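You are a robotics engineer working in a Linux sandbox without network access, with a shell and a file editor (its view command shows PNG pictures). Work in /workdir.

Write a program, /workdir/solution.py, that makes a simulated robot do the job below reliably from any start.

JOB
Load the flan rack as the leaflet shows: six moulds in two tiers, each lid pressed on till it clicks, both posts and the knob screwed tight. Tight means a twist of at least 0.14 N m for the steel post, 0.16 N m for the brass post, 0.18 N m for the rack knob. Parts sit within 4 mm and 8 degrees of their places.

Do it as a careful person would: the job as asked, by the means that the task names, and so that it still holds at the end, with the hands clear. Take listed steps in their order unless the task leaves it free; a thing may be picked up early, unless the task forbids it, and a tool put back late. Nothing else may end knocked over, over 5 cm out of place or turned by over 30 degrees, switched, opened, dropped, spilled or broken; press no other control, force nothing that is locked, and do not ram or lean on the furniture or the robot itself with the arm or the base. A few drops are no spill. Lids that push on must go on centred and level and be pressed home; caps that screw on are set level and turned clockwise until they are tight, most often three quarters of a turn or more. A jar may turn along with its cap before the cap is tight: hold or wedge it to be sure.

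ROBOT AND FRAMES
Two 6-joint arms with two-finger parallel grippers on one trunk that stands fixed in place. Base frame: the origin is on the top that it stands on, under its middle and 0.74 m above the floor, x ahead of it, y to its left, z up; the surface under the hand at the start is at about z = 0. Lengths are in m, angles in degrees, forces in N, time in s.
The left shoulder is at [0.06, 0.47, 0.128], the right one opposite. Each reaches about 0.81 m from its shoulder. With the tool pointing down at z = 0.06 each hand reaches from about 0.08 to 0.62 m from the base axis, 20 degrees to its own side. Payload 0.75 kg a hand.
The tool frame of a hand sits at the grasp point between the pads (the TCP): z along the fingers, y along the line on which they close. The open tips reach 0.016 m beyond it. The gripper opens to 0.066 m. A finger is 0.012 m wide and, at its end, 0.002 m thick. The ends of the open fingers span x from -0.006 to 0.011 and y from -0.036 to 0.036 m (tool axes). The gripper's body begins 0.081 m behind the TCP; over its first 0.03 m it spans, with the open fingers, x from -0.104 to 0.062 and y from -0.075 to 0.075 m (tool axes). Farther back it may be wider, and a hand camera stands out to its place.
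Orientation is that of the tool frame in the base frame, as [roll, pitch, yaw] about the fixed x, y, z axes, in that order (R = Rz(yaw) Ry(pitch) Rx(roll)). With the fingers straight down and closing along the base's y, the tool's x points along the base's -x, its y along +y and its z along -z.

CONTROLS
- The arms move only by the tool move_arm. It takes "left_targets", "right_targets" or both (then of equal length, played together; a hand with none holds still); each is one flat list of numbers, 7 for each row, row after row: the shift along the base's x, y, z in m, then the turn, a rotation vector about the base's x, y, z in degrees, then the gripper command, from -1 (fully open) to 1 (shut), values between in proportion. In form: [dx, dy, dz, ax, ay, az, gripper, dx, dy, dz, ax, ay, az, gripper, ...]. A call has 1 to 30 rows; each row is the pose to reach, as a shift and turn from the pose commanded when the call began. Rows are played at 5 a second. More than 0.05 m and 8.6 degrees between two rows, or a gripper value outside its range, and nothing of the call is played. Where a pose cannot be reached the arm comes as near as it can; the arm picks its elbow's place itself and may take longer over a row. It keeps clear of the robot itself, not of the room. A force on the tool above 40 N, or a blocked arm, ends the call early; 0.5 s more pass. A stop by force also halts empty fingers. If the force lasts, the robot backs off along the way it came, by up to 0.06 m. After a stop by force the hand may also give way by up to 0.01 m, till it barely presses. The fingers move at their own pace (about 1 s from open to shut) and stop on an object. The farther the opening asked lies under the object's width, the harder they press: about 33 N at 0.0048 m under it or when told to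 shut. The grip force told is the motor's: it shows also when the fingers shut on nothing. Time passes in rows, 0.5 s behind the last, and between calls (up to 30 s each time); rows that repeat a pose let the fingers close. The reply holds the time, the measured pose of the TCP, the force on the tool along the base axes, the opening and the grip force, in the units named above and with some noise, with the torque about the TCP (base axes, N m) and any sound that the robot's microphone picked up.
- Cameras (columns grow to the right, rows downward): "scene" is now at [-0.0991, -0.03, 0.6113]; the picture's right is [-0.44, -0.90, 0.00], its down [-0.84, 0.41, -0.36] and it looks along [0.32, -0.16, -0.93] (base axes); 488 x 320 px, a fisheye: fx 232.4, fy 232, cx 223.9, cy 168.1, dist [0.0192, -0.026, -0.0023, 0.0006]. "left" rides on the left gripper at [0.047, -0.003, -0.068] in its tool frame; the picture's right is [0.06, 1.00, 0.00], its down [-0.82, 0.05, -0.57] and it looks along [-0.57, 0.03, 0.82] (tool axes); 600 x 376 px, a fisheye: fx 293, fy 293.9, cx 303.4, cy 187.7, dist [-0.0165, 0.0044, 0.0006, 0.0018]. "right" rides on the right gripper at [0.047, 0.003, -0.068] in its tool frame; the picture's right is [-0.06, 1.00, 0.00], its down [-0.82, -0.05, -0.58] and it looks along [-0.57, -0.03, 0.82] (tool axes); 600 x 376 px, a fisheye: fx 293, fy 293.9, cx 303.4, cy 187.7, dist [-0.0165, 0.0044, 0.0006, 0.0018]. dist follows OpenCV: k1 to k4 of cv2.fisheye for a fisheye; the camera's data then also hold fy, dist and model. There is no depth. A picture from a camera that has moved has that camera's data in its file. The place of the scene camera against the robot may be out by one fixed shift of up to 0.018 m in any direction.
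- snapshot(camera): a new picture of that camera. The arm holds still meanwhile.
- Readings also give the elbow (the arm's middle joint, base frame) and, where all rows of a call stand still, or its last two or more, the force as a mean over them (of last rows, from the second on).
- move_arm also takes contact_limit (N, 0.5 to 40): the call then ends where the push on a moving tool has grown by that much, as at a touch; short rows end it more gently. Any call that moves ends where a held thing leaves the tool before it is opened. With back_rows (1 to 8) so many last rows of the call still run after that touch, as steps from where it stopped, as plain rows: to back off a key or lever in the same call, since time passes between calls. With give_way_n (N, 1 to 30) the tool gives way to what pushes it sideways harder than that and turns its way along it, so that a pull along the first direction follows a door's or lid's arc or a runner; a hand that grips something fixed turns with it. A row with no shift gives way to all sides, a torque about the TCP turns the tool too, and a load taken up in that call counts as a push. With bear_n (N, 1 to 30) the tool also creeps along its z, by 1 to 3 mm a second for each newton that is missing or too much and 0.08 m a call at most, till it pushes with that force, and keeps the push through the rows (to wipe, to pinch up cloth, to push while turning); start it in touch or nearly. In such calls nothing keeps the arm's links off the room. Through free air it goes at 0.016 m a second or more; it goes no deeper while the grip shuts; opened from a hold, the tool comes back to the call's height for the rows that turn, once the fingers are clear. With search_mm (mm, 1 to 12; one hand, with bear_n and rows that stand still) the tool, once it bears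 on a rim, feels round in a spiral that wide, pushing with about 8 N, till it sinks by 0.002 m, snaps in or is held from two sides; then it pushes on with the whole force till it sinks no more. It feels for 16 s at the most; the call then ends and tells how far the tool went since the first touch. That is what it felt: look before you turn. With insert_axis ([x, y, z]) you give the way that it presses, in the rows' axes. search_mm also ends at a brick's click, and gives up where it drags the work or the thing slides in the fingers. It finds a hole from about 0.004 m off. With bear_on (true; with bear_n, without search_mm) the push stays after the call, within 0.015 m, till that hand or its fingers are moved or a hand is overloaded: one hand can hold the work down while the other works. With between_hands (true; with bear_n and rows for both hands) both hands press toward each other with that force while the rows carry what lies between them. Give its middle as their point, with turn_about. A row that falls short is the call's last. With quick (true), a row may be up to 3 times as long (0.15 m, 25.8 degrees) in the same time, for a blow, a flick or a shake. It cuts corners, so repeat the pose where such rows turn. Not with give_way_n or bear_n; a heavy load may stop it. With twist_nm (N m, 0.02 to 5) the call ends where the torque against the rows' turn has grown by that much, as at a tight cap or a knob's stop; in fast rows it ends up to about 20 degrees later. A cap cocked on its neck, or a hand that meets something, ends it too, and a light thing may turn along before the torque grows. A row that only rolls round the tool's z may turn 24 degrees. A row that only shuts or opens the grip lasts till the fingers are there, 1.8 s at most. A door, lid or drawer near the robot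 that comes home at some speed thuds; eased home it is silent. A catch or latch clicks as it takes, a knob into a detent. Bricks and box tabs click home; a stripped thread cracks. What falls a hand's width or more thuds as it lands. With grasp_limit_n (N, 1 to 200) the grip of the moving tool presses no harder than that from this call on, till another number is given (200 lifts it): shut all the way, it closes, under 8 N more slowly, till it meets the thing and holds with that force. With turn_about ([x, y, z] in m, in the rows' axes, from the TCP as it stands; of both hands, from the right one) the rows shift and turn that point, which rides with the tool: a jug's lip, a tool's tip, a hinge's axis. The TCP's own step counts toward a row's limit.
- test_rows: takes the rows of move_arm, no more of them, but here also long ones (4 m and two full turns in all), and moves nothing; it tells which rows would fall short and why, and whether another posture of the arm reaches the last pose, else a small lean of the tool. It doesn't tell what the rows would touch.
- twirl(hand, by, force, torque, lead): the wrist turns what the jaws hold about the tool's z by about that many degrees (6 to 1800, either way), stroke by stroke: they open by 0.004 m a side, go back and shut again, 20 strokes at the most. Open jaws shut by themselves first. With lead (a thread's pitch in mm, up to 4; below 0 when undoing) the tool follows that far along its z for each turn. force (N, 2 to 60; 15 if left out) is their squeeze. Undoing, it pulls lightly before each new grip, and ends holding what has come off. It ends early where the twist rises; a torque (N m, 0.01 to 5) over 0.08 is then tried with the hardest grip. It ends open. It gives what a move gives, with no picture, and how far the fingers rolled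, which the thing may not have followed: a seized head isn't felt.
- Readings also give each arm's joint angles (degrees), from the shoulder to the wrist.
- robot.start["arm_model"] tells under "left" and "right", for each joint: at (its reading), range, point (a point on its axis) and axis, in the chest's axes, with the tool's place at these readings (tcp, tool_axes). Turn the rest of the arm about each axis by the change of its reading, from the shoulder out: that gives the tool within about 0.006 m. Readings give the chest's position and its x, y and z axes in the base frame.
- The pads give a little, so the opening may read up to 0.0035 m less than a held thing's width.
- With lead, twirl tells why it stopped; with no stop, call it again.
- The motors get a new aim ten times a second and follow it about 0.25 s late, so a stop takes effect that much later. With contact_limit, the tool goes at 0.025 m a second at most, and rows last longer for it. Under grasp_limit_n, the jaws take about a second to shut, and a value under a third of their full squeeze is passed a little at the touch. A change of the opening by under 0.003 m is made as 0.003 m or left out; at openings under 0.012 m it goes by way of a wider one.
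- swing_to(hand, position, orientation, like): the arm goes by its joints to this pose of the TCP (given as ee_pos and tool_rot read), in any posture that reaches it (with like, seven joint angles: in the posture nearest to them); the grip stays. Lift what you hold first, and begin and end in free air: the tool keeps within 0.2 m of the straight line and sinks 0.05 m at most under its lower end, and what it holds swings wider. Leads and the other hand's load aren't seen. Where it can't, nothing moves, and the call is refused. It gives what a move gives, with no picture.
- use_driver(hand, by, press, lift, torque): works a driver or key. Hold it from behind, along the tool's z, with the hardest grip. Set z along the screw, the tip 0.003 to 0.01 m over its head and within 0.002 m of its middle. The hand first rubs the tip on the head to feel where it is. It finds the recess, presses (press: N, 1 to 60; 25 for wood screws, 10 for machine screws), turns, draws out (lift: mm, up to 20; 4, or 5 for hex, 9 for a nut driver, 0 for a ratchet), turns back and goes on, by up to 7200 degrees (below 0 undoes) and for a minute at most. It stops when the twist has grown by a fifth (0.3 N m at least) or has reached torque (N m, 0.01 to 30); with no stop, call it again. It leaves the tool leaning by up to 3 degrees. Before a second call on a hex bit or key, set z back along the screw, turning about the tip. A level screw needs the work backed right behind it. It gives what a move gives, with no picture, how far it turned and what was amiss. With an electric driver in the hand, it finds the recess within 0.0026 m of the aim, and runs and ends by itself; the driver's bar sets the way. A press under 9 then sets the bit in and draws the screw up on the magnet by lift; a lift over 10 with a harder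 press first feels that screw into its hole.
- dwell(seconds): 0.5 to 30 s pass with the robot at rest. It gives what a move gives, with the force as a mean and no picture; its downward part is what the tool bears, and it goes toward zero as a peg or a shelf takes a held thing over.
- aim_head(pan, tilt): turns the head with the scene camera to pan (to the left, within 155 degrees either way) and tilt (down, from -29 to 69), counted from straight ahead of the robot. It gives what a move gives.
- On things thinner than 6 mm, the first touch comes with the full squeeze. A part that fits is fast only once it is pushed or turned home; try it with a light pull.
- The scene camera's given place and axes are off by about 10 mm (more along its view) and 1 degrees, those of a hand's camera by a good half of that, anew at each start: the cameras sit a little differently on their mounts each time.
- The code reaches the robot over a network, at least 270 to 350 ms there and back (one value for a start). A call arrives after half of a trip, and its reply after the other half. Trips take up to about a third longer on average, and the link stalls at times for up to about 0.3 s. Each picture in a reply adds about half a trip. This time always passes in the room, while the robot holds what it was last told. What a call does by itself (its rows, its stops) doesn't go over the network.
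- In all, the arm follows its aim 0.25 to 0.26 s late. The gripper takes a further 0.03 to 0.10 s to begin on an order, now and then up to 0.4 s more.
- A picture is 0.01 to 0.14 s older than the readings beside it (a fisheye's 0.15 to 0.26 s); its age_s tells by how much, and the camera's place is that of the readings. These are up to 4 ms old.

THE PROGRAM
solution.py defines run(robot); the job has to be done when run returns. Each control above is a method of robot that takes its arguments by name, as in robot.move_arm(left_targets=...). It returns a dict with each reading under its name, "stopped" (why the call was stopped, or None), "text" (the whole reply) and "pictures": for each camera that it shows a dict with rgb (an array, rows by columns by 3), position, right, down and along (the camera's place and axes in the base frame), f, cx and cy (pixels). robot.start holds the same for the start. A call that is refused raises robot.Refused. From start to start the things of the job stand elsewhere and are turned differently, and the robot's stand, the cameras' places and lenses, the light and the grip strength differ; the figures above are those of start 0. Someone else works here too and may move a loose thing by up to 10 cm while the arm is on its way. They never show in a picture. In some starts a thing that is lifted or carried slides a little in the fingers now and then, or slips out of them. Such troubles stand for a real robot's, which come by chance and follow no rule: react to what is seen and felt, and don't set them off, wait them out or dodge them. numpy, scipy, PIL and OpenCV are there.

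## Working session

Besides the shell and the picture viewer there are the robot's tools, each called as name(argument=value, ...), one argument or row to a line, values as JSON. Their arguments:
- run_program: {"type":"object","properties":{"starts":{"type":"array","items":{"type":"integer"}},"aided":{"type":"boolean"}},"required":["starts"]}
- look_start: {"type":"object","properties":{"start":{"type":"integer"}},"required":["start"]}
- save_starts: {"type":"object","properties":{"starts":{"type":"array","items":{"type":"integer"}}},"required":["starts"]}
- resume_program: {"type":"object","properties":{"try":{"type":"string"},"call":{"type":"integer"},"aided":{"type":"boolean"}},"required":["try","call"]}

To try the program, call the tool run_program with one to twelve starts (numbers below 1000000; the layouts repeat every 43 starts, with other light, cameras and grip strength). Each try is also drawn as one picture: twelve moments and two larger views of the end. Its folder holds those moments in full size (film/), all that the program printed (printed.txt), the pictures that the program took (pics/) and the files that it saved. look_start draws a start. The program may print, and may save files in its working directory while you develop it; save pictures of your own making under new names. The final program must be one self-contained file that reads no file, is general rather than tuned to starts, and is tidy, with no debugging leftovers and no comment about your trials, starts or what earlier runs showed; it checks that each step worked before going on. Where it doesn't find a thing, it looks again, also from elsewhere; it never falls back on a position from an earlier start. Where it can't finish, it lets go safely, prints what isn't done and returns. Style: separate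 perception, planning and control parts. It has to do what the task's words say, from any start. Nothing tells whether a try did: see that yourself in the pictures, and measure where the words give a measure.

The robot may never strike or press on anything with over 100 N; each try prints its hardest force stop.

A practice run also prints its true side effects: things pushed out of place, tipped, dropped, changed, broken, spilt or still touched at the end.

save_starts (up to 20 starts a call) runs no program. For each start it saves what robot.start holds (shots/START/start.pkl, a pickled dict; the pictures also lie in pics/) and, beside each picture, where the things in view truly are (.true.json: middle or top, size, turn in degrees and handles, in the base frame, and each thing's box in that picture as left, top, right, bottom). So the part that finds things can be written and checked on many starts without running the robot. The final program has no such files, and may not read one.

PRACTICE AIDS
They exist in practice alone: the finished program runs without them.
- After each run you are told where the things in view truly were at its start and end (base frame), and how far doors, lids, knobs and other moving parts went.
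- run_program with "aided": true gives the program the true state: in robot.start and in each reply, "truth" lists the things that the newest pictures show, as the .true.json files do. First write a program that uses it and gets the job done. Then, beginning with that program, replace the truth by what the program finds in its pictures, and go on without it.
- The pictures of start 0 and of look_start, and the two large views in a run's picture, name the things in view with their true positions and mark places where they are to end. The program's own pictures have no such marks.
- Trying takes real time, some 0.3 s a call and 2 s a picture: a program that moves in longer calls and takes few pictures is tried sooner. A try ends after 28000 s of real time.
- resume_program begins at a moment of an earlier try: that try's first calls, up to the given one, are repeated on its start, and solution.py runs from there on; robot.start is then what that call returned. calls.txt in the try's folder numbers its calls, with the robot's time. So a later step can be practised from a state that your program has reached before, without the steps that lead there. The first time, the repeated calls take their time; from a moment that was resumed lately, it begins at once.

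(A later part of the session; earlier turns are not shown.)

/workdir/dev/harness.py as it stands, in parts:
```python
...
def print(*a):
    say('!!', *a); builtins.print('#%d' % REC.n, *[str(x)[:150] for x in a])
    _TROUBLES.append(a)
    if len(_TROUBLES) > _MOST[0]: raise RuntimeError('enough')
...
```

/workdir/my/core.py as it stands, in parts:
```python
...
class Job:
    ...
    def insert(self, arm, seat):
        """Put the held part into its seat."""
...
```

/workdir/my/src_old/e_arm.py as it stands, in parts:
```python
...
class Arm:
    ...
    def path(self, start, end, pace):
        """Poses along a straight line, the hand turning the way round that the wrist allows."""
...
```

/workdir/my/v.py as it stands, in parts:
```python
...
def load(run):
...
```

```bash
cd /workdir && cat > my/probe.py <<'E'
import sys; sys.path.insert(0,'/workdir/my')
from v import *
from scipy.spatial.transform import Rotation as Ro
L,C=load(sys.argv[1]); line=''
for n in range(int(sys.argv[2]),max(C)+1):
    c=C[n]; s='left' if 'left_targets' in c['kw'] else 'right' if 'right_targets' in c['kw'] else None
    if not s: continue
    rows=np.reshape(c['kw'][s+'_targets'],(-1,7)); r=c['r']; z=Ro.from_euler('xyz',r[s+'_tool_rot'],degrees=True).as_matrix()[:,2]
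    if abs(rows[-1,3:6]@z)>.1: print(line); line='%d t %.1f roll %2.0f q6 %.1f gap %.1f:'%(n,r['t'],rows[-1,3:6]@z,r[s+'_joint angles'][6],r[s+'_finger_gap']*1e3)
    line+=' %2.0f'%(-100*np.dot(r[s+'_wrist_torque'],z))
    last=r[s+'_joint angles'][6]
    if abs(rows[-1,3:6]@z)<.1 and C.get(n+1,{}).get('name')=='snapshot': line+='  q6 %.1f t %.1f'%(last,r['t'])
print(line)
E
python my/probe.py 032_start44 1206
```

```text
1206 t 2006.3 roll 10 q6 -131.9 gap 32.4: 16
1207 t 2007.3 roll 10 q6 -121.9 gap 32.4: 11
1208 t 2008.3 roll 10 q6 -112.3 gap 32.4: 14
1209 t 2009.3 roll 10 q6 -102.3 gap 32.4: 16
1210 t 2010.3 roll 10 q6 -92.6 gap 32.4: 28 17 18 16 17 15 13 17  q6 -92.3 t 2017.4
1219 t 2018.9 roll  2 q6 -90.1 gap 32.4: 27 20 15 15 19 13 16 11  q6 -89.8 t 2026.0
1228 t 2027.5 roll  2 q6 -88.5 gap 32.4: 32 19 14 19 14 17 19 18  q6 -88.1 t 2034.6
1237 t 2036.1 roll  2 q6 -86.2 gap 32.4: 28 24 17 13 17 11 15 12  q6 -86.0 t 2043.2
1246 t 2044.6 roll  2 q6 -84.4 gap 32.4: 30 20 16 15 17 16 14 18  q6 -84.1 t 2051.7
1255 t 2053.2 roll  2 q6 -82.4 gap 32.4: 31 20 17 19 15 18 15 13  q6 -82.1 t 2060.3
1264 t 2061.8 roll  2 q6 -80.6 gap 32.4: 31 20 20 21 17 15 17 18  q6 -80.3 t 2068.8
1273 t 2070.3 roll  2 q6 -78.4 gap 32.4: 34 23 15 17 22 16 14 16  q6 -77.9 t 2077.4
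1282 t 2078.9 roll  2 q6 -76.3 gap 32.4: 36 22 20 20 19 17 19 15  q6 -75.9 t 2086.1
1291 t 2087.5 roll  2 q6 -74.3 gap 32.4: 35 21 20 15 20 14 16 18  q6 -73.9 t 2094.7
1300 t 2096.2 roll  2 q6 -72.5 gap 32.4: 40 22 16 17 17 18 19 15  q6 -72.0 t 2103.3
1309 t 2104.7 roll  2 q6 -70.3 gap 32.4: 40 21 18 19 17 16 19 17  q6 -69.9 t 2111.8
1318 t 2113.2 roll  2 q6 -68.4 gap 32.4: 37 18 19 17 17 19 18 16  q6 -68.0 t 2120.3
1327 t 2121.8 roll  2 q6 -66.4 gap 32.4: 38 21 19 24 22 22 18 18  q6 -66.1 t 2128.9
1336 t 2130.4 roll  2 q6 -64.5 gap 32.4: 34 16 18 19 15 17 19 17  q6 -64.2 t 2137.4
1345 t 2138.9 roll  2 q6 -62.5 gap 32.4: 37 27 22 24 22 18 17 19  q6 -62.1 t 2146.0
1354 t 2147.5 roll  2 q6 -60.6 gap 32.4: 39 24 17 21 19 19 15 18  q6 -60.2 t 2154.6
1363 t 2156.0 roll  2 q6 -58.7 gap 32.4: 45 26 21 20 21 20 20 21  q6 -58.0 t 2163.1
1372 t 2164.6 roll  2 q6 -56.6 gap 32.4: 45 26 21 23 21 20 17 18  q6 -56.1 t 2171.7
1381 t 2173.1 roll  2 q6 -54.6 gap 32.4: 51 27 24 21 18 22 21 19  q6 -54.1 t 2180.2
1390 t 2181.7 roll  2 q6 -52.7 gap 32.4: 45
1391 t 2182.7 roll -1 q6 -52.4 gap 32.4:  4 -11  q6 -52.5 t 2184.7
```

```bash
cd /workdir && cat > my/rest.py <<'E'
import sys; sys.path.insert(0,'/workdir/my')
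from v import *
from scipy.spatial.transform import Rotation as Ro
L,C=load(sys.argv[1]); series=[]; cur={}
for n in sorted(C):
    c=C[n]; r=c.get('r') or {}
    m='left' if 'left_targets' in c['kw'] else 'right' if 'right_targets' in c['kw'] else None
    if not m or not r: continue
    for s in ('left','right'):
        z=Ro.from_euler('xyz',r[s+'_tool_rot'],degrees=True).as_matrix()[:,2]; v=(r['t'],-100*np.dot(r[s+'_wrist_torque'],z),r[s+'_joint angles'][6],np.hypot(*r[s+'_contact_force'][:2]))
        if s==m:
            if len(cur.get(s,[]))>6: series.append((s,n,cur[s]))
            cur[s]=[v]
        elif s in cur: cur[s].append(v)
for s,n,a in series[:12]:
    a=np.array(a); print(s,n,' '.join('%.0fs:%.0f/%.1f'%(t-a[0,0],w,q) for t,w,q,f in a[:5]),'mean of rest %.1f'%a[1:,1].mean(),'F',a[0,3].round(),a[1:,3].mean().round())
E
python my/rest.py 029_start44; python my/probe.py 029_start44 1156 | head -20
```

```text
right 25 0s:8/31.7 3s:13/31.8 6s:14/31.8 10s:13/31.8 13s:8/31.8 mean of rest 9.5 F 5.0 3.0
left 56 0s:-9/32.5 3s:-10/32.5 6s:-2/32.5 10s:-3/32.5 13s:-5/32.5 mean of rest -2.6 F 4.0 1.0
right 104 0s:-2/31.5 3s:-1/31.5 8s:-2/31.5 13s:0/31.5 18s:-3/31.5 mean of rest -0.5 F 1.0 1.0
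left 127 0s:4/34.9 4s:8/34.9 9s:5/34.8 11s:8/34.8 13s:10/34.8 mean of rest 6.0 F 2.0 2.0
right 152 0s:1/35.2 5s:1/35.2 9s:2/35.2 11s:6/35.2 13s:5/35.2 mean of rest 4.1 F 5.0 2.0
left 241 0s:-10/34.9 5s:11/34.7 10s:11/34.7 12s:9/34.6 14s:10/34.6 mean of rest 3.5 F 4.0 1.0
right 260 0s:-17/34.5 4s:-9/34.5 6s:-7/34.5 8s:-11/34.5 9s:-11/34.5 mean of rest -8.4 F 4.0 2.0
left 392 0s:11/34.7 5s:-2/34.7 9s:0/34.7 12s:-4/34.7 14s:-5/34.7 mean of rest -0.1 F 2.0 1.0
right 435 0s:10/35.0 5s:7/35.0 11s:8/35.0 15s:2/35.0 17s:6/35.0 mean of rest 4.8 F 5.0 1.0
left 583 0s:10/34.6 4s:7/34.6 8s:9/34.5 11s:8/34.5 13s:10/34.5 mean of rest 2.2 F 5.0 1.0
right 628 0s:-9/34.6 5s:-9/34.6 9s:-12/34.6 11s:-9/34.6 13s:-10/34.6 mean of rest -5.8 F 5.0 2.0
left 660 0s:11/34.4 4s:8/34.4 9s:12/34.4 12s:3/34.4 14s:5/34.4 mean of rest 2.4 F 2.0 1.0

1156 t 1954.7 roll 20 q6 -142.9 gap 32.4: 16
1157 t 1955.7 roll 20 q6 -122.7 gap 32.4: 16
1158 t 1956.7 roll 20 q6 -102.9 gap 32.4: 18
1159 t 1957.7 roll 20 q6 -83.2 gap 32.4: 29
1160 t 1958.7 roll  4 q6 -79.0 gap 32.4: 32
1161 t 1959.7 roll  4 q6 -75.4 gap 32.4: 35
1162 t 1960.8 roll  1 q6 -74.4 gap 32.4: 34
1163 t 1961.8 roll  1 q6 -73.4 gap 32.4: 29
1164 t 1962.8 roll  2 q6 -71.2 gap 32.4: 33
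1165 t 1963.8 roll  3 q6 -68.0 gap 32.4: 37
1166 t 1964.8 roll -1 q6 -67.8 gap 32.4: -20 -7
1168 t 1967.8 roll -31 q6 -98.8 gap 47.4: -11
1169 t 1969.0 roll -31 q6 -130.2 gap 47.4: -11
1170 t 1970.2 roll -31 q6 -161.2 gap 47.4: -9
1172 t 1971.7 roll  0 q6 -161.5 gap 47.4: -1 -7
1174 t 1974.7 roll  4 q6 -158.8 gap 32.4: 39
1175 t 1975.7 roll  1 q6 -157.6 gap 32.4: 38
1176 t 1976.8 roll  1 q6 -156.7 gap 32.4: 45
1177 t 1977.8 roll -2 q6 -156.4 gap 32.4: -18 -13 -9 -14
```

```bash
cd /workdir && wc -l src/*.py dev/*.py && cat src/a_geometry.py src/e_plan.py
```

```text
   184 src/a_geometry.py
   157 src/b_picture.py
   338 src/c_parts.py
   433 src/d_search.py
   222 src/e_plan.py
   293 src/f_arm.py
   582 src/g_job.py
    31 dev/drop_test.py
    30 dev/e1.py
    42 dev/e2.py
   158 dev/e3.py
   224 dev/e4.py
    54 dev/e5.py
    27 dev/e_fine.py
    26 dev/exp_twist.py
   173 dev/harness.py
    30 dev/kin.py
    42 dev/load_test.py
    44 dev/press_test.py
    43 dev/press_test2.py
   137 dev/tmp_parts.py
    58 dev/vis.py
    39 dev/x0.py
  3367 total
"""Load the flan rack: two tiers of three lidded moulds, two posts, shelf, cover and knob.

The file has five parts: geometry, perception, planning, control and the job itself.
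Poses are 4 x 4 matrices in the robot's base frame; lengths are in m, angles in rad.
"""
from collections import namedtuple
from functools import partial
from itertools import product

import cv2
import numpy as np
from scipy.ndimage import gaussian_filter1d, maximum_filter1d
from scipy.optimize import least_squares
from scipy.spatial.transform import Rotation

# ======================================================================================
# Geometry
# ======================================================================================
MM = 0.001
DEG = np.pi / 180
UP = np.array([0.0, 0.0, 1.0])


class Trouble(Exception):
    """A step did not work."""


def rot(vector):
    return cv2.Rodrigues(np.array(vector, float))[0]


def rotvec(matrix):
    return Rotation.from_matrix(matrix).as_rotvec()


def pose(position=(0, 0, 0), rotation=None):
    frame = np.eye(4)
    frame[:3, 3] = position
    if rotation is not None:
        frame[:3, :3] = rotation
    return frame


def inverse(frame):
    return pose(-frame[:3, :3].T @ frame[:3, 3], frame[:3, :3].T)


def apply(frame, points):
    return np.asarray(points) @ frame[:3, :3].T + frame[:3, 3]


def nudged(frame, step):
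    """The frame shifted by step[:3] and turned about its own origin by step[3:]."""
    return pose(frame[:3, 3] + step[:3], rot(step[3:]) @ frame[:3, :3])


def step_between(start, end):
    return np.r_[end[:3, 3] - start[:3, 3], rotvec(end[:3, :3] @ start[:3, :3].T)]


def raised(frame, height):
    return pose(frame[:3, 3] + height * UP, frame[:3, :3])


def upright(position, yaw=0.0):
    return pose(position, rot(yaw * UP))


def yaw_of(frame):
    return np.arctan2(frame[1, 0] - frame[0, 1], frame[0, 0] + frame[1, 1])


def tilt_of(frame):
    return np.arccos(np.clip(frame[2, 2], -1, 1))


def wrap(angle, period=2 * np.pi):
    return (angle + period / 2) % period - period / 2


def heading(angle):
    return np.stack([np.cos(angle), np.sin(angle), 0 * angle], -1)


def flat_distance(a, b):
    return np.hypot(a[0] - b[0], a[1] - b[1])


def span(half, step):
    count = int(round(half / step))
    return np.arange(-count, count + 1) * step


def turned(frame, yaw):
    """The frame turned about its own z."""
    return frame @ upright((0, 0, 0), yaw)


def tool_rotation(yaw, lean=0.0):
    """Fingers down, the camera looking toward yaw, the tips leaning that way by lean."""
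    return rot(yaw * UP) @ rot([0, -lean, 0]) @ np.diag([-1.0, 1.0, -1.0])


def tool_yaw(tool):
    return yaw_of(tool[:3, :3] @ tool_rotation(0))


class Kinematics:
    """The six moving joints of one arm, from the robot's own arm model.

    swing and spin tell which way the first joint turns about the vertical, and the last about the tool's z.
    """

    JOINTS = [0, 1, 3, 4, 5, 6]
    STRAIGHTEST = 14 * DEG

    def __init__(self, model, chest):
        def pick(key):
            return np.array(model[key], float)[self.JOINTS]
        self.home = pick('at') * DEG
        self.points = pick('point') + chest
        self.axes = pick('axis') / np.linalg.norm(pick('axis'), axis=1)[:, None]
        self.low, self.high = pick('range').T * DEG
        axes = Rotation.from_matrix(np.array(model['tool_axes']).T).as_matrix()
        self.tool = pose(np.array(model['tcp']) + chest, axes)
        self.axes[5] = axes[:, 2] * np.sign(self.axes[5] @ axes[:, 2])
        self.points[5] = self.tool[:3, 3]
        self.shoulder = self.points[1]
        self.swing, self.spin = np.sign(self.axes[0, 2]), np.sign(self.axes[5] @ axes[:, 2])
        self.wrist = np.r_[apply(inverse(self.tool), self.points[4]), 1]
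        self.longest = self.stretch(self.forward(np.r_[self.home[:2], self.STRAIGHTEST, self.home[3:]]))

    def chain(self, q):
        """The tool's pose and its Jacobian."""
        turn, shift, points, axes = np.eye(3), np.zeros(3), [], []
        for axis, point, angle in zip(self.axes, self.points, q - self.home):
            points.append(turn @ point + shift)
            axes.append(turn @ axis)
            turn = turn @ rot(axis * angle)
            shift = points[-1] - turn @ point
        tool = pose(shift, turn) @ self.tool
        return tool, np.vstack([np.cross(axes, tool[:3, 3] - points).T, np.array(axes).T])

    def forward(self, q):
        return self.chain(q)[0]

    def stretch(self, tools):
        """How far from the shoulder the wrist is at these tool poses."""
        return np.linalg.norm((tools @ self.wrist)[..., :3] - self.shoulder, axis=-1)

    def drawn_in(self, tool, spare):
        """The pose, shifted level toward the shoulder if need be, so that the arm has this much reach to spare."""
        wrist = (tool @ self.wrist)[:3]
        reach = np.sqrt((self.longest - spare) ** 2 - (wrist[2] - self.shoulder[2]) ** 2)
        return pose(min(reach - flat_distance(wrist, self.shoulder), 0) * heading(self.azimuth(wrist))) @ tool

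    def bends(self, tools):
        """By how much the wrist is bent at these poses; negative where the forearm has to roll over for it."""
        upper, fore = (np.linalg.norm(np.cross(self.points[k] - self.points[2], self.axes[2])) for k in (1, 4))
        wrists, length = tools @ self.wrist, self.stretch(tools)
        slope = np.arcsin((wrists[:, 2] - self.shoulder[2]) / length) - np.arccos(
            np.minimum((fore ** 2 + length ** 2 - upper ** 2) / (2 * fore * length), 1))
        ahead, up = (tools[:, :3, 2] * heading(self.azimuth(wrists.T))).sum(1), tools[:, 2, 2]
        along, down = ahead * np.cos(slope) + up * np.sin(slope), ahead * np.sin(slope) - up * np.cos(slope)
        return np.arccos(np.clip(along, -1, 1)) * np.sign(down + 0.1)

    def azimuth(self, point):
        return np.arctan2(point[1] - self.shoulder[1], point[0] - self.shoulder[0])

    def roll(self, tool):
        """How far the camera looks away from the direction in which the arm reaches."""
        return wrap(tool_yaw(tool) - self.azimuth(tool @ self.wrist))

    def solve(self, target, seed):
        """Joint angles near the seed that give this pose, or None."""
        q = np.array(seed, float)
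        for _ in range(25):
            tool, jacobian = self.chain(q)
            error = step_between(tool, target)
            if np.abs(error).max() < 1e-6:
                return q
            change = np.linalg.solve(jacobian.T @ jacobian + 1e-7 * np.eye(6), jacobian.T @ error)
            q += change * min(1.0, 0.5 / np.abs(change).max())
        return None


# ======================================================================================
# Planning
# ======================================================================================
# Obstacles are upright cylinders, one to a row: x, y, radius, top, and how much they count.
# A Move is the way in which one arm takes a thing to a target: grasp is the tool's pose in the
# thing's frame, and turn is by how much the thing ends turned against the target's frame.
Move = namedtuple('Move', 'cost arm thing grasp turn')
COMFORT = 13 * MM
HOVER = 14 * MM
STAGING_COST, SHUNNING_COST = 45, 200
TRUNK = np.array([[0, 0, TRUNK_RADIUS + 5 * MM, 1.0, 1]])


def part_obstacles(things):
    return np.reshape([[x, y, radius, z + radius * np.sin(tilt_of(frame)), 1]
                       for frame, radius, low, high in solids_of(things)
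                       for x, y, z in apply(frame, np.linspace(high * UP, low * UP, 5 if lies(frame) else 1))], (-1, 5))


def ground_obstacles(ground):
    """Foreign things are of unknown height: they are taken to rise steeply from their outline."""
    depth, places = depth_in(ground.foreign)[::8, ::8], TABLE.points[::8, ::8]
    keep = (depth > 6 * MM) & (depth < 0.16) & (flat_distance(places.T, (0, 0)).T > TRUNK_RADIUS + 40 * MM)
    rows = np.ones(keep.sum())
    return np.vstack([TRUNK, np.c_[places[keep][:, :2], 9 * MM * rows, np.maximum(1.75 * depth[keep], 0.11), 0.1 * rows]])


def hand_points(gap):
    """Points round the wrist, and on the underside of the fingers, the gripper's body, its outrigger and its camera."""
    points = [40 * MM * heading(np.arange(8) * 45 * DEG) - height * UP for height in (0.13, 0.17, 0.21)]
    for side in (1, -1):
        front, back, outer_back, outer_front = finger_corners(gap, side, np.arange(0, 97, 8) * MM)
        points += [front, back, *np.linspace(outer_back, outer_front, 4)]
    for first, last, half, z in ((-40, 40, 75, -81), (-110, -50, 35, -95), (34, 64, 17, -62)):
        xs, ys = np.linspace(first, last, (last - first) // 14 + 2), np.linspace(-half, half, half // 7 + 2)
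        points.append(np.array(list(product(xs, ys, [z]))) * MM)
    return np.vstack(points)


def load_points(kind, hold):
    return apply(hold, np.vstack([radius * heading(np.arange(0, 2 * np.pi, 12 * MM / max(radius, 15 * MM))) + end * UP
                                  for radius, *ends in kind.solids for end in ends]))


def spacings(tools, points, obstacles, margin):
    """For each pose, point and nearby obstacle: how far beside and how far above it the point is."""
    at = (points @ tools[:, :3, :3].transpose(0, 2, 1) + tools[:, None, :3, 3]).astype(np.float32)
    away = np.linalg.norm(tools[:, None, :2, 3] - obstacles[:, :2], axis=2).min(0) - obstacles[:, 2]
    widest = np.linalg.norm(at[..., :2] - tools[:, None, :2, 3], axis=2).max()
    near = obstacles[(away < widest + margin) & (obstacles[:, 3] + margin > at[..., 2].min())].astype(np.float32)
    beside = np.hypot(at[..., 0, None] - near[:, 0], at[..., 1, None] - near[:, 1]) - near[:, 2]
    return beside, at[..., 2, None] - near[:, 3], near[:, 4]


def lift_needed(tools, points, obstacles, margin):
    beside, above, _ = spacings(tools, points, obstacles, margin + 5 * MM)
    return np.where(beside < margin, margin + 5 * MM - above, 0).max((1, 2), initial=0)


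def pose_costs(kin, tools, points, obstacles, rise):
    """How awkward it is to work at each pose: crowded, stretched or twisted; infinite if out of reach."""
    spare = kin.longest - np.maximum(kin.stretch(tools), kin.stretch(pose(rise * UP) @ tools))
    rolls = np.abs([kin.roll(tool) for tool in tools])
    wrists = (tools @ kin.wrist)[:, :2] - kin.shoulder[:2]
    nearest = np.clip(-wrists @ kin.shoulder[:2] / (wrists ** 2).sum(1), 0, 1)[:, None] * wrists + kin.shoulder[:2]
    usable = (spare > 2 * MM) & (rolls < 150 * DEG) & (np.linalg.norm(nearest, axis=1) > TRUNK_RADIUS + 50 * MM)
    strains = np.maximum(np.abs(kin.bends(tools) - 68 * DEG) - 36 * DEG, 0)
    costs = 0.1 * (np.maximum(22 * MM - spare, 0) / MM) ** 2 + (rolls / (30 * DEG)) ** 2 + (strains / (2 * DEG)) ** 2
    usable &= strains < 16 * DEG
    costs[~usable] = np.inf
    if usable.any():
        beside, above, weights = spacings(tools[usable], points, obstacles, COMFORT)
        costs[usable] += (np.maximum(COMFORT - np.maximum(beside, above).min(1), 0) / MM) ** 2 @ weights
    return costs


def resemblance(tools, others):
    """For each pose, how many of the others are much like it."""
    others = np.reshape(others, (-1, 4, 4))
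    near = np.linalg.norm(tools[:, None, :3, 3] - others[:, :3, 3], axis=2) < 20 * MM
    return (near & (np.einsum('aij,bij->ab', tools[:, :3, :3], others[:, :3, :3]) > 1 + 2 * np.cos(25 * DEG))).sum(1)


def grasp_of(kind, yaw, lean):
    """The tool's pose in the part's frame. What is to be screwed is taken on the wrist's axis."""
    rotation, tip = tool_rotation(yaw, lean), TIP * [not kind.twist, 1, 1]
    return pose((kind.tips + 6 * MM * abs(np.sin(lean))) * UP - rotation @ tip, rotation)


def plan_righting(arm, thing, target, obstacles):
    """The hand leans one way to take a lying thing, and the other way to stand it up."""
    kind, turns, moves = thing.kind, np.arange(36) * 10 * DEG, []
    points, pads = hand_points(kind.opening), TIP - 0.22 * kind.width * UP
    for rotation in (tool_rotation(0, kind.prone - 32 * DEG), tool_rotation(np.pi, 40 * DEG - kind.prone)):
        grasp = pose((kind.tips + 7 * MM) * UP - rotation @ pads, rotation)
        take, puts = (thing.pose @ grasp)[None], np.array([turned(target, turn) @ grasp for turn in turns])
        costs = (pose_costs(arm.kin, take, points, obstacles, kind.tips + 22 * MM)
                 + pose_costs(arm.kin, puts, points, obstacles, kind.clear) + SHUNNING_COST * resemblance(take, arm.shunned))
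        if np.isfinite(costs.min()):
            moves.append(Move(costs.min(), arm, thing, grasp, turns[costs.argmin()]))
    return cheapest(moves)


def plan_move(arm, thing, target, obstacles, into_seat):
    """The least awkward way for this arm to take the thing to the target; None if there is none."""
    if lies(thing.pose):
        return plan_righting(arm, thing, target, obstacles)
    kind, yaws = thing.kind, np.arange(36) * 10 * DEG
    points, alike = hand_points(kind.opening), max(round(kind.period / (10 * DEG)), 1)
    rise = max(kind.clear, kind.entry + 6 * MM if into_seat else 0)
    most = 0 if into_seat and kind.twist else kind.lean
    best = None
    for lean in sorted(span(most, 4 * DEG), key=abs):
        extra = abs(lean) / DEG * (3 if lean > 0 else 4)
        if lean < -16.1 * DEG or (best and extra >= best.cost):
            continue
        grasps = np.array([grasp_of(kind, yaw, lean) for yaw in yaws])
        take, put = (pose_costs(arm.kin, frame @ grasps, points, obstacles, height).reshape(-1, alike)
                     for frame, height in ((thing.pose, kind.clear + 15 * MM), (target, rise)))
        take += SHUNNING_COST * resemblance(thing.pose @ grasps, arm.shunned).reshape(-1, alike)
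        costs = take.min(0) + put.min(0) + extra
        k = costs.argmin()
        if costs[k] < (best.cost if best else np.inf):
            taken, laid = take[:, k].argmin() * alike + k, put[:, k].argmin() * alike + k
            best = Move(costs[k], arm, thing, grasps[taken], yaws[laid] - yaws[taken])
    return best


def cheapest(moves):
    return min(filter(None, moves), key=lambda move: move.cost, default=None)


def free_spots(ground, things, kind, centres, within):
    """Some roomy places on the bare table, within this distance of all the centres if may be."""
    room = depth_in(ground.wood) + 20 * MM
    for x, y, radius, top, _ in np.vstack([TRUNK, part_obstacles(things)]):
        room = np.minimum(room, TABLE.distances((x, y)) - radius - min(top, 0.15) / 4)
    too_far = np.max([np.maximum(TABLE.distances(centre) - within, 0) for centre in centres], axis=0)
    usable = (depth_in(ground.wood) > kind.radius + 8 * MM) & (room > kind.radius + 5 * MM)
    return [upright(spot) for spot in peaks(usable * (1 + np.minimum(room, 0.075) - too_far), TABLE, 30 * MM, 6, 0)]


def viewpoint(kin, thing, tool, obstacles):
    """A pose from which the camera sees the thing well, turned like the given one if it can be."""
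    kind, azimuth = thing.kind, kin.azimuth(thing.position)
    ahead = TIP + [-0.25 * kind.radius, 0, max(35 * MM, 1.25 * kind.radius)]
    for rotation in [tool[:3, :3]] + [tool_rotation(azimuth, lean * DEG) for lean in range(0, 50, 8)]:
        view = pose(thing.extent[1] - rotation @ ahead, rotation)
        view = raised(view, lift_needed(view[None], hand_points(FULL_GAP), obstacles, 6 * MM)[0])
        if kin.stretch(view) < kin.longest - 3 * MM and abs(kin.roll(view)) < 160 * DEG:
            return view
    raise Trouble('there is no place from which to see the %s' % kind.name)


def between(kin, start, end, pace, bulge=0.0, split=1):
    """Poses one row apart from start to end, easing off at the end; split divides each row.

    The hand turns the way round that the wrist allows; bulge bends the way to the left.
    """
    turn = kin.roll(end) - kin.roll(start) + wrap(kin.azimuth(end @ kin.wrist) - kin.azimuth(start @ kin.wrist))
    shift = end[:3, 3] - start[:3, 3]
    rest = rotvec(rot(-turn * UP) @ end[:3, :3] @ start[:3, :3].T)
    side = np.cross(UP, shift) / (np.hypot(*shift[:2]) + 1e-9)
    count = int(np.ceil(max(np.hypot(np.linalg.norm(shift), np.pi * bulge) / pace,
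                            np.hypot(turn / 6.5, np.linalg.norm(rest) / 5) / DEG, 1e-3)))
    parts = np.r_[np.arange(count), [count - 0.4, count - 0.1] if count > 1 else [], count] / count
    parts = np.interp(np.arange((len(parts) - 1) * split + 1) / split, np.arange(len(parts)), parts)
    return np.array([pose(start[:3, 3] + part * shift + bulge * np.sin(np.pi * part) * side,
                          rot(part * turn * UP) @ rot(part * rest) @ start[:3, :3]) for part in parts])


def route(kin, start, goal, points, obstacles, pace=28 * MM):
    """Poses that lead up, over or round the obstacles as low as may be, and down to the goal."""
    bulges = (0, 0.05, -0.05, 0.1, -0.1, 0.15, -0.15) if flat_distance(start[:3, 3], goal[:3, 3]) > 0.06 else (0,)
    for margin in (15 * MM, 9 * MM, 4 * MM, MM):
        best, best_cost = None, np.inf
        for bulge in bulges:
            if 2 * abs(bulge) > best_cost:
                break
            fine = between(kin, start, goal, pace, bulge, split=3)
            lifts = lift_needed(fine, points, obstacles, margin)
            tools, rows = fine[::3], np.arange(len(fine[::3]))
            needs = tools[:, 2, 3] + maximum_filter1d(lifts, 5)[::3]
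            heights = (needs - pace * np.abs(rows[:, None] - rows)).max(1)
            heights = np.minimum(np.maximum.accumulate(heights), np.maximum.accumulate(heights[::-1])[::-1])
            cost = 2 * abs(bulge) + 4 * (heights.max() - tools[:, 2, 3].max())
            tools[:, 2, 3] = heights
            if cost < best_cost and kin.stretch(tools).max() < kin.longest:
                best, best_cost = tools, cost
        if best is not None:
            return [*between(kin, start, best[0], pace)[1:], *best[1:], *between(kin, best[-1], goal, pace)[1:]]
    raise Trouble('there is no way past the things on the table')


def waypoints(start, goal):
    """A hand that is to turn first comes near upright, and leans far over only once it has arrived."""
    if np.linalg.norm(step_between(start, goal)[3:]) < 20 * DEG:
        return [goal]
    return [pose(tool[:3, 3], tool_rotation(tool_yaw(tool), -0.35 * np.arcsin(tool[2, 0])))
            for tool in (start, goal) if tilt_of(-tool) > 36 * DEG] + [goal]


def overview_poses(kin, variant):
    """Poses from which a hand's camera sees its half of the table; each variant has others."""
    side = np.sign(kin.shoulder[1])
    ahead, outward, turn = [(0, 0, 0), (0.025, 0.02, -8), (-0.01, -0.02, 8)][variant % 3]
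    return [pose([x + ahead, side * (y + outward), 0.25], tool_rotation(side * (yaw + turn) * DEG, lean * DEG))
            for x, y, yaw, lean in ((0.33, 0.4, 0, 0), (0.42, 0.3, 0, 8), (0.35, 0.1, 0, 10), (0.25, 0.09, 0, 0),
                                    (0.28, 0.25, 0, 0), (0.17, 0.17, 0, -8), (0.13, 0.23, -165, -4),
                                    (0.11, 0.31, 0, -12), (0.2, 0.42, 0, 0))]


def calibration_poses(kin, place):
    rotations = [tool_rotation(kin.azimuth(place) + yaw * DEG, lean * DEG)
                 for yaw, lean in ((0, 8), (70, 0), (0, -10), (-70, 0), (0, 20))]
    return [pose(place + BASE_TOP * UP - rotation @ [-25 * MM, 0, 0.13], rotation) for rotation in rotations]


def park_pose(kin):
    return pose([0.22, 0.37 * np.sign(kin.shoulder[1]), 0.24], tool_rotation(0))
```

```bash
cd /workdir && cat src/f_arm.py
```

```text
# ======================================================================================
# Control: one arm
# ======================================================================================
SHOULDER, ELBOW, WRIST_ROLL = np.eye(6)[[1, 2, 5]]


class Arm:
    """Moves one arm, allowing for its joints' friction and sag and for errors in its readings.

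    q is what the joints read and aim what their motors were told. A joint comes to rest short
    of its aim by its friction, its sag and a remainder, the bias, which is learnt on the way;
    lead is that part of the aim which makes up for friction.
    hold is the pose of the held thing in the tool's frame; shunned lists grasps that have failed.
    """

    FRICTION = np.array([0.27, 0.66, 0.5, 0.15, 0.17, 0.4]) * DEG
    SAG = np.array([0, 2.3, 2.1, 0, 0, 0]) * DEG
    STIFFNESS = np.array([43, 265, 227, 10, 37, 10])
    ROLL_RANGE = 162 * DEG
    SNUG, THREAD_STIFFNESS = 0.07, 0.01 / DEG

    def __init__(self, robot, side):
        self.robot, self.side = robot, side
        self.kin = Kinematics(robot.start['arm_model'][side], np.array(robot.start['chest position']))
        self.offsets, self.grip = np.zeros(6), -1.0
        self.held = self.hold = None
        self.sounds, self.idle_twists, self.shunned = [], [], []
        self.read(robot.start)
        self.mount = inverse(self.tool) @ Picture(robot.start['pictures'][side]).pose
        self.guess_aim()

    def read(self, reply):
        def value(name):
            return np.array(reply[self.side + '_' + name], float)
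        seed = value('joint angles')[Kinematics.JOINTS] * DEG
        turn = Rotation.from_euler('xyz', value('tool_rot'), degrees=True).as_matrix()
        exact = self.kin.solve(pose(value('ee_pos'), turn), seed)
        self.q = seed if exact is None or np.abs(exact - seed).max() > 0.3 * DEG else exact
        self.gap, self.squeeze = float(value('finger_gap')), float(value('grip_force'))
        self.twist = -value('wrist_torque') @ turn[:, 2]
        if reply.get('heard'):
            self.sounds.append(str(reply['heard']))

    @property
    def tool(self):
        return self.kin.forward(self.q + self.offsets)

    def points(self):
        """Points on the hand and on what it holds, in the tool's frame."""
        hand = hand_points(max(self.gap, FULL_GAP * (1 - self.grip) / 2))
        return np.vstack([hand, load_points(self.held.kind, self.hold)]) if self.held else hand

    def pin(self, picture):
        """Give one of this arm's pictures its camera's pose by the present calibration."""
        tool = self.kin.forward(picture.joints + self.offsets)
        picture.pose = tool @ self.mount
        hide_fingers(picture, tool, picture.gap)
        return picture

    def look(self):
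        data = self.robot.snapshot(camera=self.side)['pictures'][self.side]
        return self.pin(Picture(data, self.side, self.q, self.gap))

    def sag(self, q):
        return -self.kin.chain(q)[1][2] * self.SAG

    def lag(self):
        return self.aim + self.sag(self.q) - self.q

    def guess_aim(self):
        """After a call that moved the motors' aim by itself, take it to lie where the arm rests."""
        self.aim, self.bias, self.lead, self.aim_known = self.q - self.sag(self.q), np.zeros(6), np.zeros(6), False

    def relax(self):
        """Aim the motors at where the arm is, so that it presses on nothing."""
        self.lead = np.zeros(6)
        if self.aim_known:
            self.play([self.q - self.sag(self.q) + self.bias])
        else:
            self.swing(self.q)

    def draw_in(self):
        """Bend the elbow, in case that the arm is stretched out straight."""
        self.swing(self.posture(self.kin.drawn_in(self.tool, 20 * MM), self.q))

    def swing(self, q):
        """Go by the joints to a posture near by. Afterwards the motors' aim is known."""
        aim = q - self.sag(q)
        target = self.kin.forward(aim)
        angles = Rotation.from_matrix(target[:3, :3]).as_euler('xyz', degrees=True)
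        try:
            self.read(self.robot.swing_to(hand=self.side, position=target[:3, 3].tolist(),
                                          orientation=angles.tolist(), like=np.insert(aim / DEG, 2, 0).tolist()))
        except self.robot.Refused:
            return
        self.aim, self.bias, self.aim_known = aim, np.zeros(6), True

    def send(self, steps, aim, **options):
        """Play rows of shifts and turns that end at this aim."""
        rows = np.array([[*step[:3], *step[3:] / DEG, self.grip] for step in steps])
        try:
            reply = self.robot.move_arm(**{self.side + '_targets': rows.ravel().tolist()}, **options)
        except self.robot.Refused as refusal:
            raise Trouble('a move of the %s arm was refused: %s' % (self.side, refusal))
        self.read(reply)
        self.aim = aim
        if reply['stopped'] or 'out of reach' in reply['text']:
            self.guess_aim()
        if reply['stopped']:
            raise Trouble('the %s arm was stopped: %s' % (self.side, reply['stopped']))

    def play(self, aims, **options):
        start = self.kin.forward(self.aim)
        self.send([step_between(start, self.kin.forward(aim)) for aim in aims], aims[-1], **options)

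    def posture(self, tool, seed):
        """The joint readings, near the seed, that give this pose."""
        q = self.kin.solve(tool, seed + self.offsets + ELBOW * max(2 * self.kin.STRAIGHTEST - seed[2], 0))
        if q is None or q[2] < 0.6 * self.kin.STRAIGHTEST or np.any(
                (q - self.offsets < self.kin.low + 5 * DEG) | (q - self.offsets > self.kin.high - 5 * DEG)):
            raise Trouble('the %s arm cannot reach there' % self.side)
        return q - self.offsets

    def track(self, postures):
        """Lead each joint through the postures, its aim running ahead by what friction takes.

        A joint that is to stand still keeps its aim, less that lead.
        """
        level, last, aims = self.aim - self.lead + self.sag(self.q), self.q, []
        self.lead = np.zeros(6)
        for q in postures:
            moves = np.abs(q - last) > 0.02 * DEG
            self.lead = np.where(moves, np.sign(q - last) * self.FRICTION, self.lead)
            last, level = np.where(moves, q, last), np.where(moves, q + self.bias, level)
            aims.append(level - self.sag(last) + self.lead)
        self.play(aims)

    def bound_bias(self):
        """The bias, as far as it agrees with where the free arm has come to rest."""
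        return np.clip(self.bias, self.lag() - self.FRICTION, self.lag() + self.FRICTION)

    def follow(self, tools, touching=False):
        """Go through poses that are one row apart. Only a way through free air tells the bias."""
        postures = [self.q]
        for tool in tools:
            postures.append(self.posture(tool, postures[-1]))
        for first in range(1, len(postures), 29):
            start, stretch = self.q, postures[first:first + 29]
            self.track(stretch + stretch[-1:])
            if not touching:
                last_step = stretch[-1] - ([start] * 4 + stretch)[-4]
                sure = (np.abs(last_step) > 0.25 * DEG) & (np.abs(self.q - start) > 0.15 * DEG)
                self.bias = np.where(sure, self.lag() - np.sign(last_step) * self.FRICTION, self.bound_bias())

    def move(self, target, pace=30 * MM, touching=False):
        self.follow(between(self.kin, self.tool, target, pace)[1:], touching)

    def slopes(self, point):
        """How a point that rides with the tool moves with each joint."""
        tool, jacobian = self.kin.chain(self.q + self.offsets)
        return jacobian[:3] + np.cross(jacobian[3:].T, tool[:3, :3] @ point).T

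    def wrist_bends(self, point, shift, way):
        """The turns of the wrist's two bending joints that shift a point of the tool so, except along this way."""
        return np.r_[0, 0, 0, np.linalg.solve(np.c_[self.slopes(point)[:, 3:5], way], shift)[:2], 0]

    def settle(self, target, point=TIP, way=UP, tolerance=0.5 * MM):
        """Bring a point of the tool onto the line that leads this way to its place in the target pose.

        Only the wrist bends for it, since the large joints go by jerks of some millimetres.
        """
        for _ in range(6):
            turns = self.wrist_bends(point, apply(target, point) - apply(self.tool, point), way)
            turns *= np.abs(turns) * np.linalg.norm(self.slopes(point), axis=0) > tolerance
            if not turns.any():
                break
            self.track([self.q + np.clip(turns, -DEG, DEG)] * 2)
            self.bias = self.bound_bias()

    def centre(self, target):
        """Bring the fingers, which are near this pose, closely to it."""
        miss = step_between(self.tool, target)
        if np.linalg.norm(miss[:3]) > 3.5 * MM or np.linalg.norm(miss[3:5]) > DEG:
            self.move(target, 5 * MM)
        self.settle(target)

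    def dip_way(self, point):
        """How a point of the tool moves in a dip, for each unit of height."""
        return self.slopes(point)[:, 1] / self.slopes(point)[2, 1]

    def give(self, point, force):
        """How far the shoulder lets a point of the tool yield to this force from below."""
        return force * self.slopes(point)[2, 1] ** 2 / self.STIFFNESS[1]

    def dip(self, point, rise, short):
        """Raise or lower a point of the tool by the shoulder alone. The other joints stick, so it keeps its line.

        It may end short by so much, where it meets something; if it stops sooner, it is aimed farther.
        """
        slope = self.slopes(point)[2, 1]
        goal = self.q[1] + rise / slope
        for _ in range(3):
            turn, count = SHOULDER * (goal - self.q[1]), int(abs(rise) / (3 * MM)) + 1
            self.track([self.q + turn * min(k + 1, count) / count for k in range(count + 1)])
            if (goal - self.q[1]) * slope * np.sign(rise) < short:
                return
            self.bias = self.bias + SHOULDER * np.clip(goal - self.q[1], -0.4 * DEG, 0.4 * DEG)

    def before_dip(self, target, point, rise):
        """The pose from which a dip by rise leads to the target."""
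        q = self.posture(target, self.q) + self.offsets
        return self.kin.forward(q + SHOULDER * rise / self.slopes(point)[2, 1])

    def press(self, force):
        """Come down on what lies just under the finger tips, and bear on it for a moment with about this force.

        Each joint is aimed on by as much as its share of the force bends it, so that nothing is pushed sideways.
        """
        slopes = self.slopes(TIP)[2]
        rest = np.where(SHOULDER, self.q - self.sag(self.q) + self.bias, self.aim - self.lead)
        touch = rest - SHOULDER * (np.sign(slopes[1]) * self.FRICTION + 3 * MM / slopes[1])
        self.lead = np.zeros(6)
        self.play([touch - share * force * slopes / self.STIFFNESS
                   for share in (0, 0, 0.25, 0.5, 0.75, 1, 1, 1, 1, 0.66, 0.33, 0)] + [rest] * 2)

    def roll_left(self, way):
        """How far the wrist can still roll clockwise (way 1) or back (way -1), seen from above."""
        return self.ROLL_RANGE - way * self.kin.spin * self.aim[5]

    def roll(self, angle):
        count = max(int(np.ceil(abs(angle) / (20 * DEG))), 1)
        axis = self.kin.forward(self.aim)[:3, 2]
        self.send([np.r_[0, 0, 0, axis * angle * k / count] for k in range(1, count + 1)],
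                  self.aim + WRIST_ROLL * self.kin.spin * angle)

    def swivel(self, point, angle):
        """Roll clockwise about a point of the tool. The wrist bends to keep it in place; the large joints bear on."""
        place, postures = apply(self.tool, point), [self.q]
        for _ in range(int(angle / (6 * DEG))):
            q = postures[-1] + WRIST_ROLL * self.kin.spin * 6 * DEG
            postures.append(q + self.wrist_bends(point, place - apply(self.kin.forward(q + self.offsets), point), UP))
        self.lead[:3] = 0
        self.track(postures + postures[-1:])

    def wind(self, goal, stride):
        """Roll clockwise by strides, and in small steps once it goes hard, till the twist has reached the goal.

        It also ends where the fingers slip or the wrist runs out. Gives the twists since the thing has come
        snug, over and above the wrist's own friction.
        """
        twists, gap = [], self.gap
        while len(twists) < 7 and abs(self.gap - gap) < MM and not (len(twists) > 2 and np.mean(twists[-3:]) > goal):
            step = np.clip((goal - np.mean(twists[-2:])) / self.THREAD_STIFFNESS, DEG, 4 * DEG) if twists else stride
            step = min(step, self.roll_left(1))
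            if step < 0.9 * DEG:
                break
            self.roll(step)
            twists.append(self.twist - np.mean(self.idle_twists))
            if np.mean(twists) < self.SNUG:
                self.idle_twists.append(self.twist)
                twists = []
        return twists

    def clicked(self):
        return any('snap' in sound or 'click' in sound for sound in self.sounds)

    def aim_fingers(self, gap):
        """The fingers go to this gap in the course of the next move."""
        self.grip = 1 - 2 * gap / FULL_GAP

    def open(self, gap, bearing_on=False):
        if not bearing_on:
            self.relax()
        self.aim_fingers(gap)
        self.held = None
        for _ in range(3):
            self.play([self.aim] * 2)
            if self.gap > gap - 4 * MM:
                return
        raise Trouble('the %s hand does not open' % self.side)

    def shut(self, squeeze):
        self.relax()
        self.aim_fingers(0)
        for _ in range(3):
            self.play([self.aim] * 3, grasp_limit_n=squeeze)
            if self.squeeze > 0.6 * min(squeeze, 30):
                return

    def grips(self, kind):
        return self.grip > 0.99 and kind.width - 5 * MM < self.gap < kind.width + 4 * MM
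```

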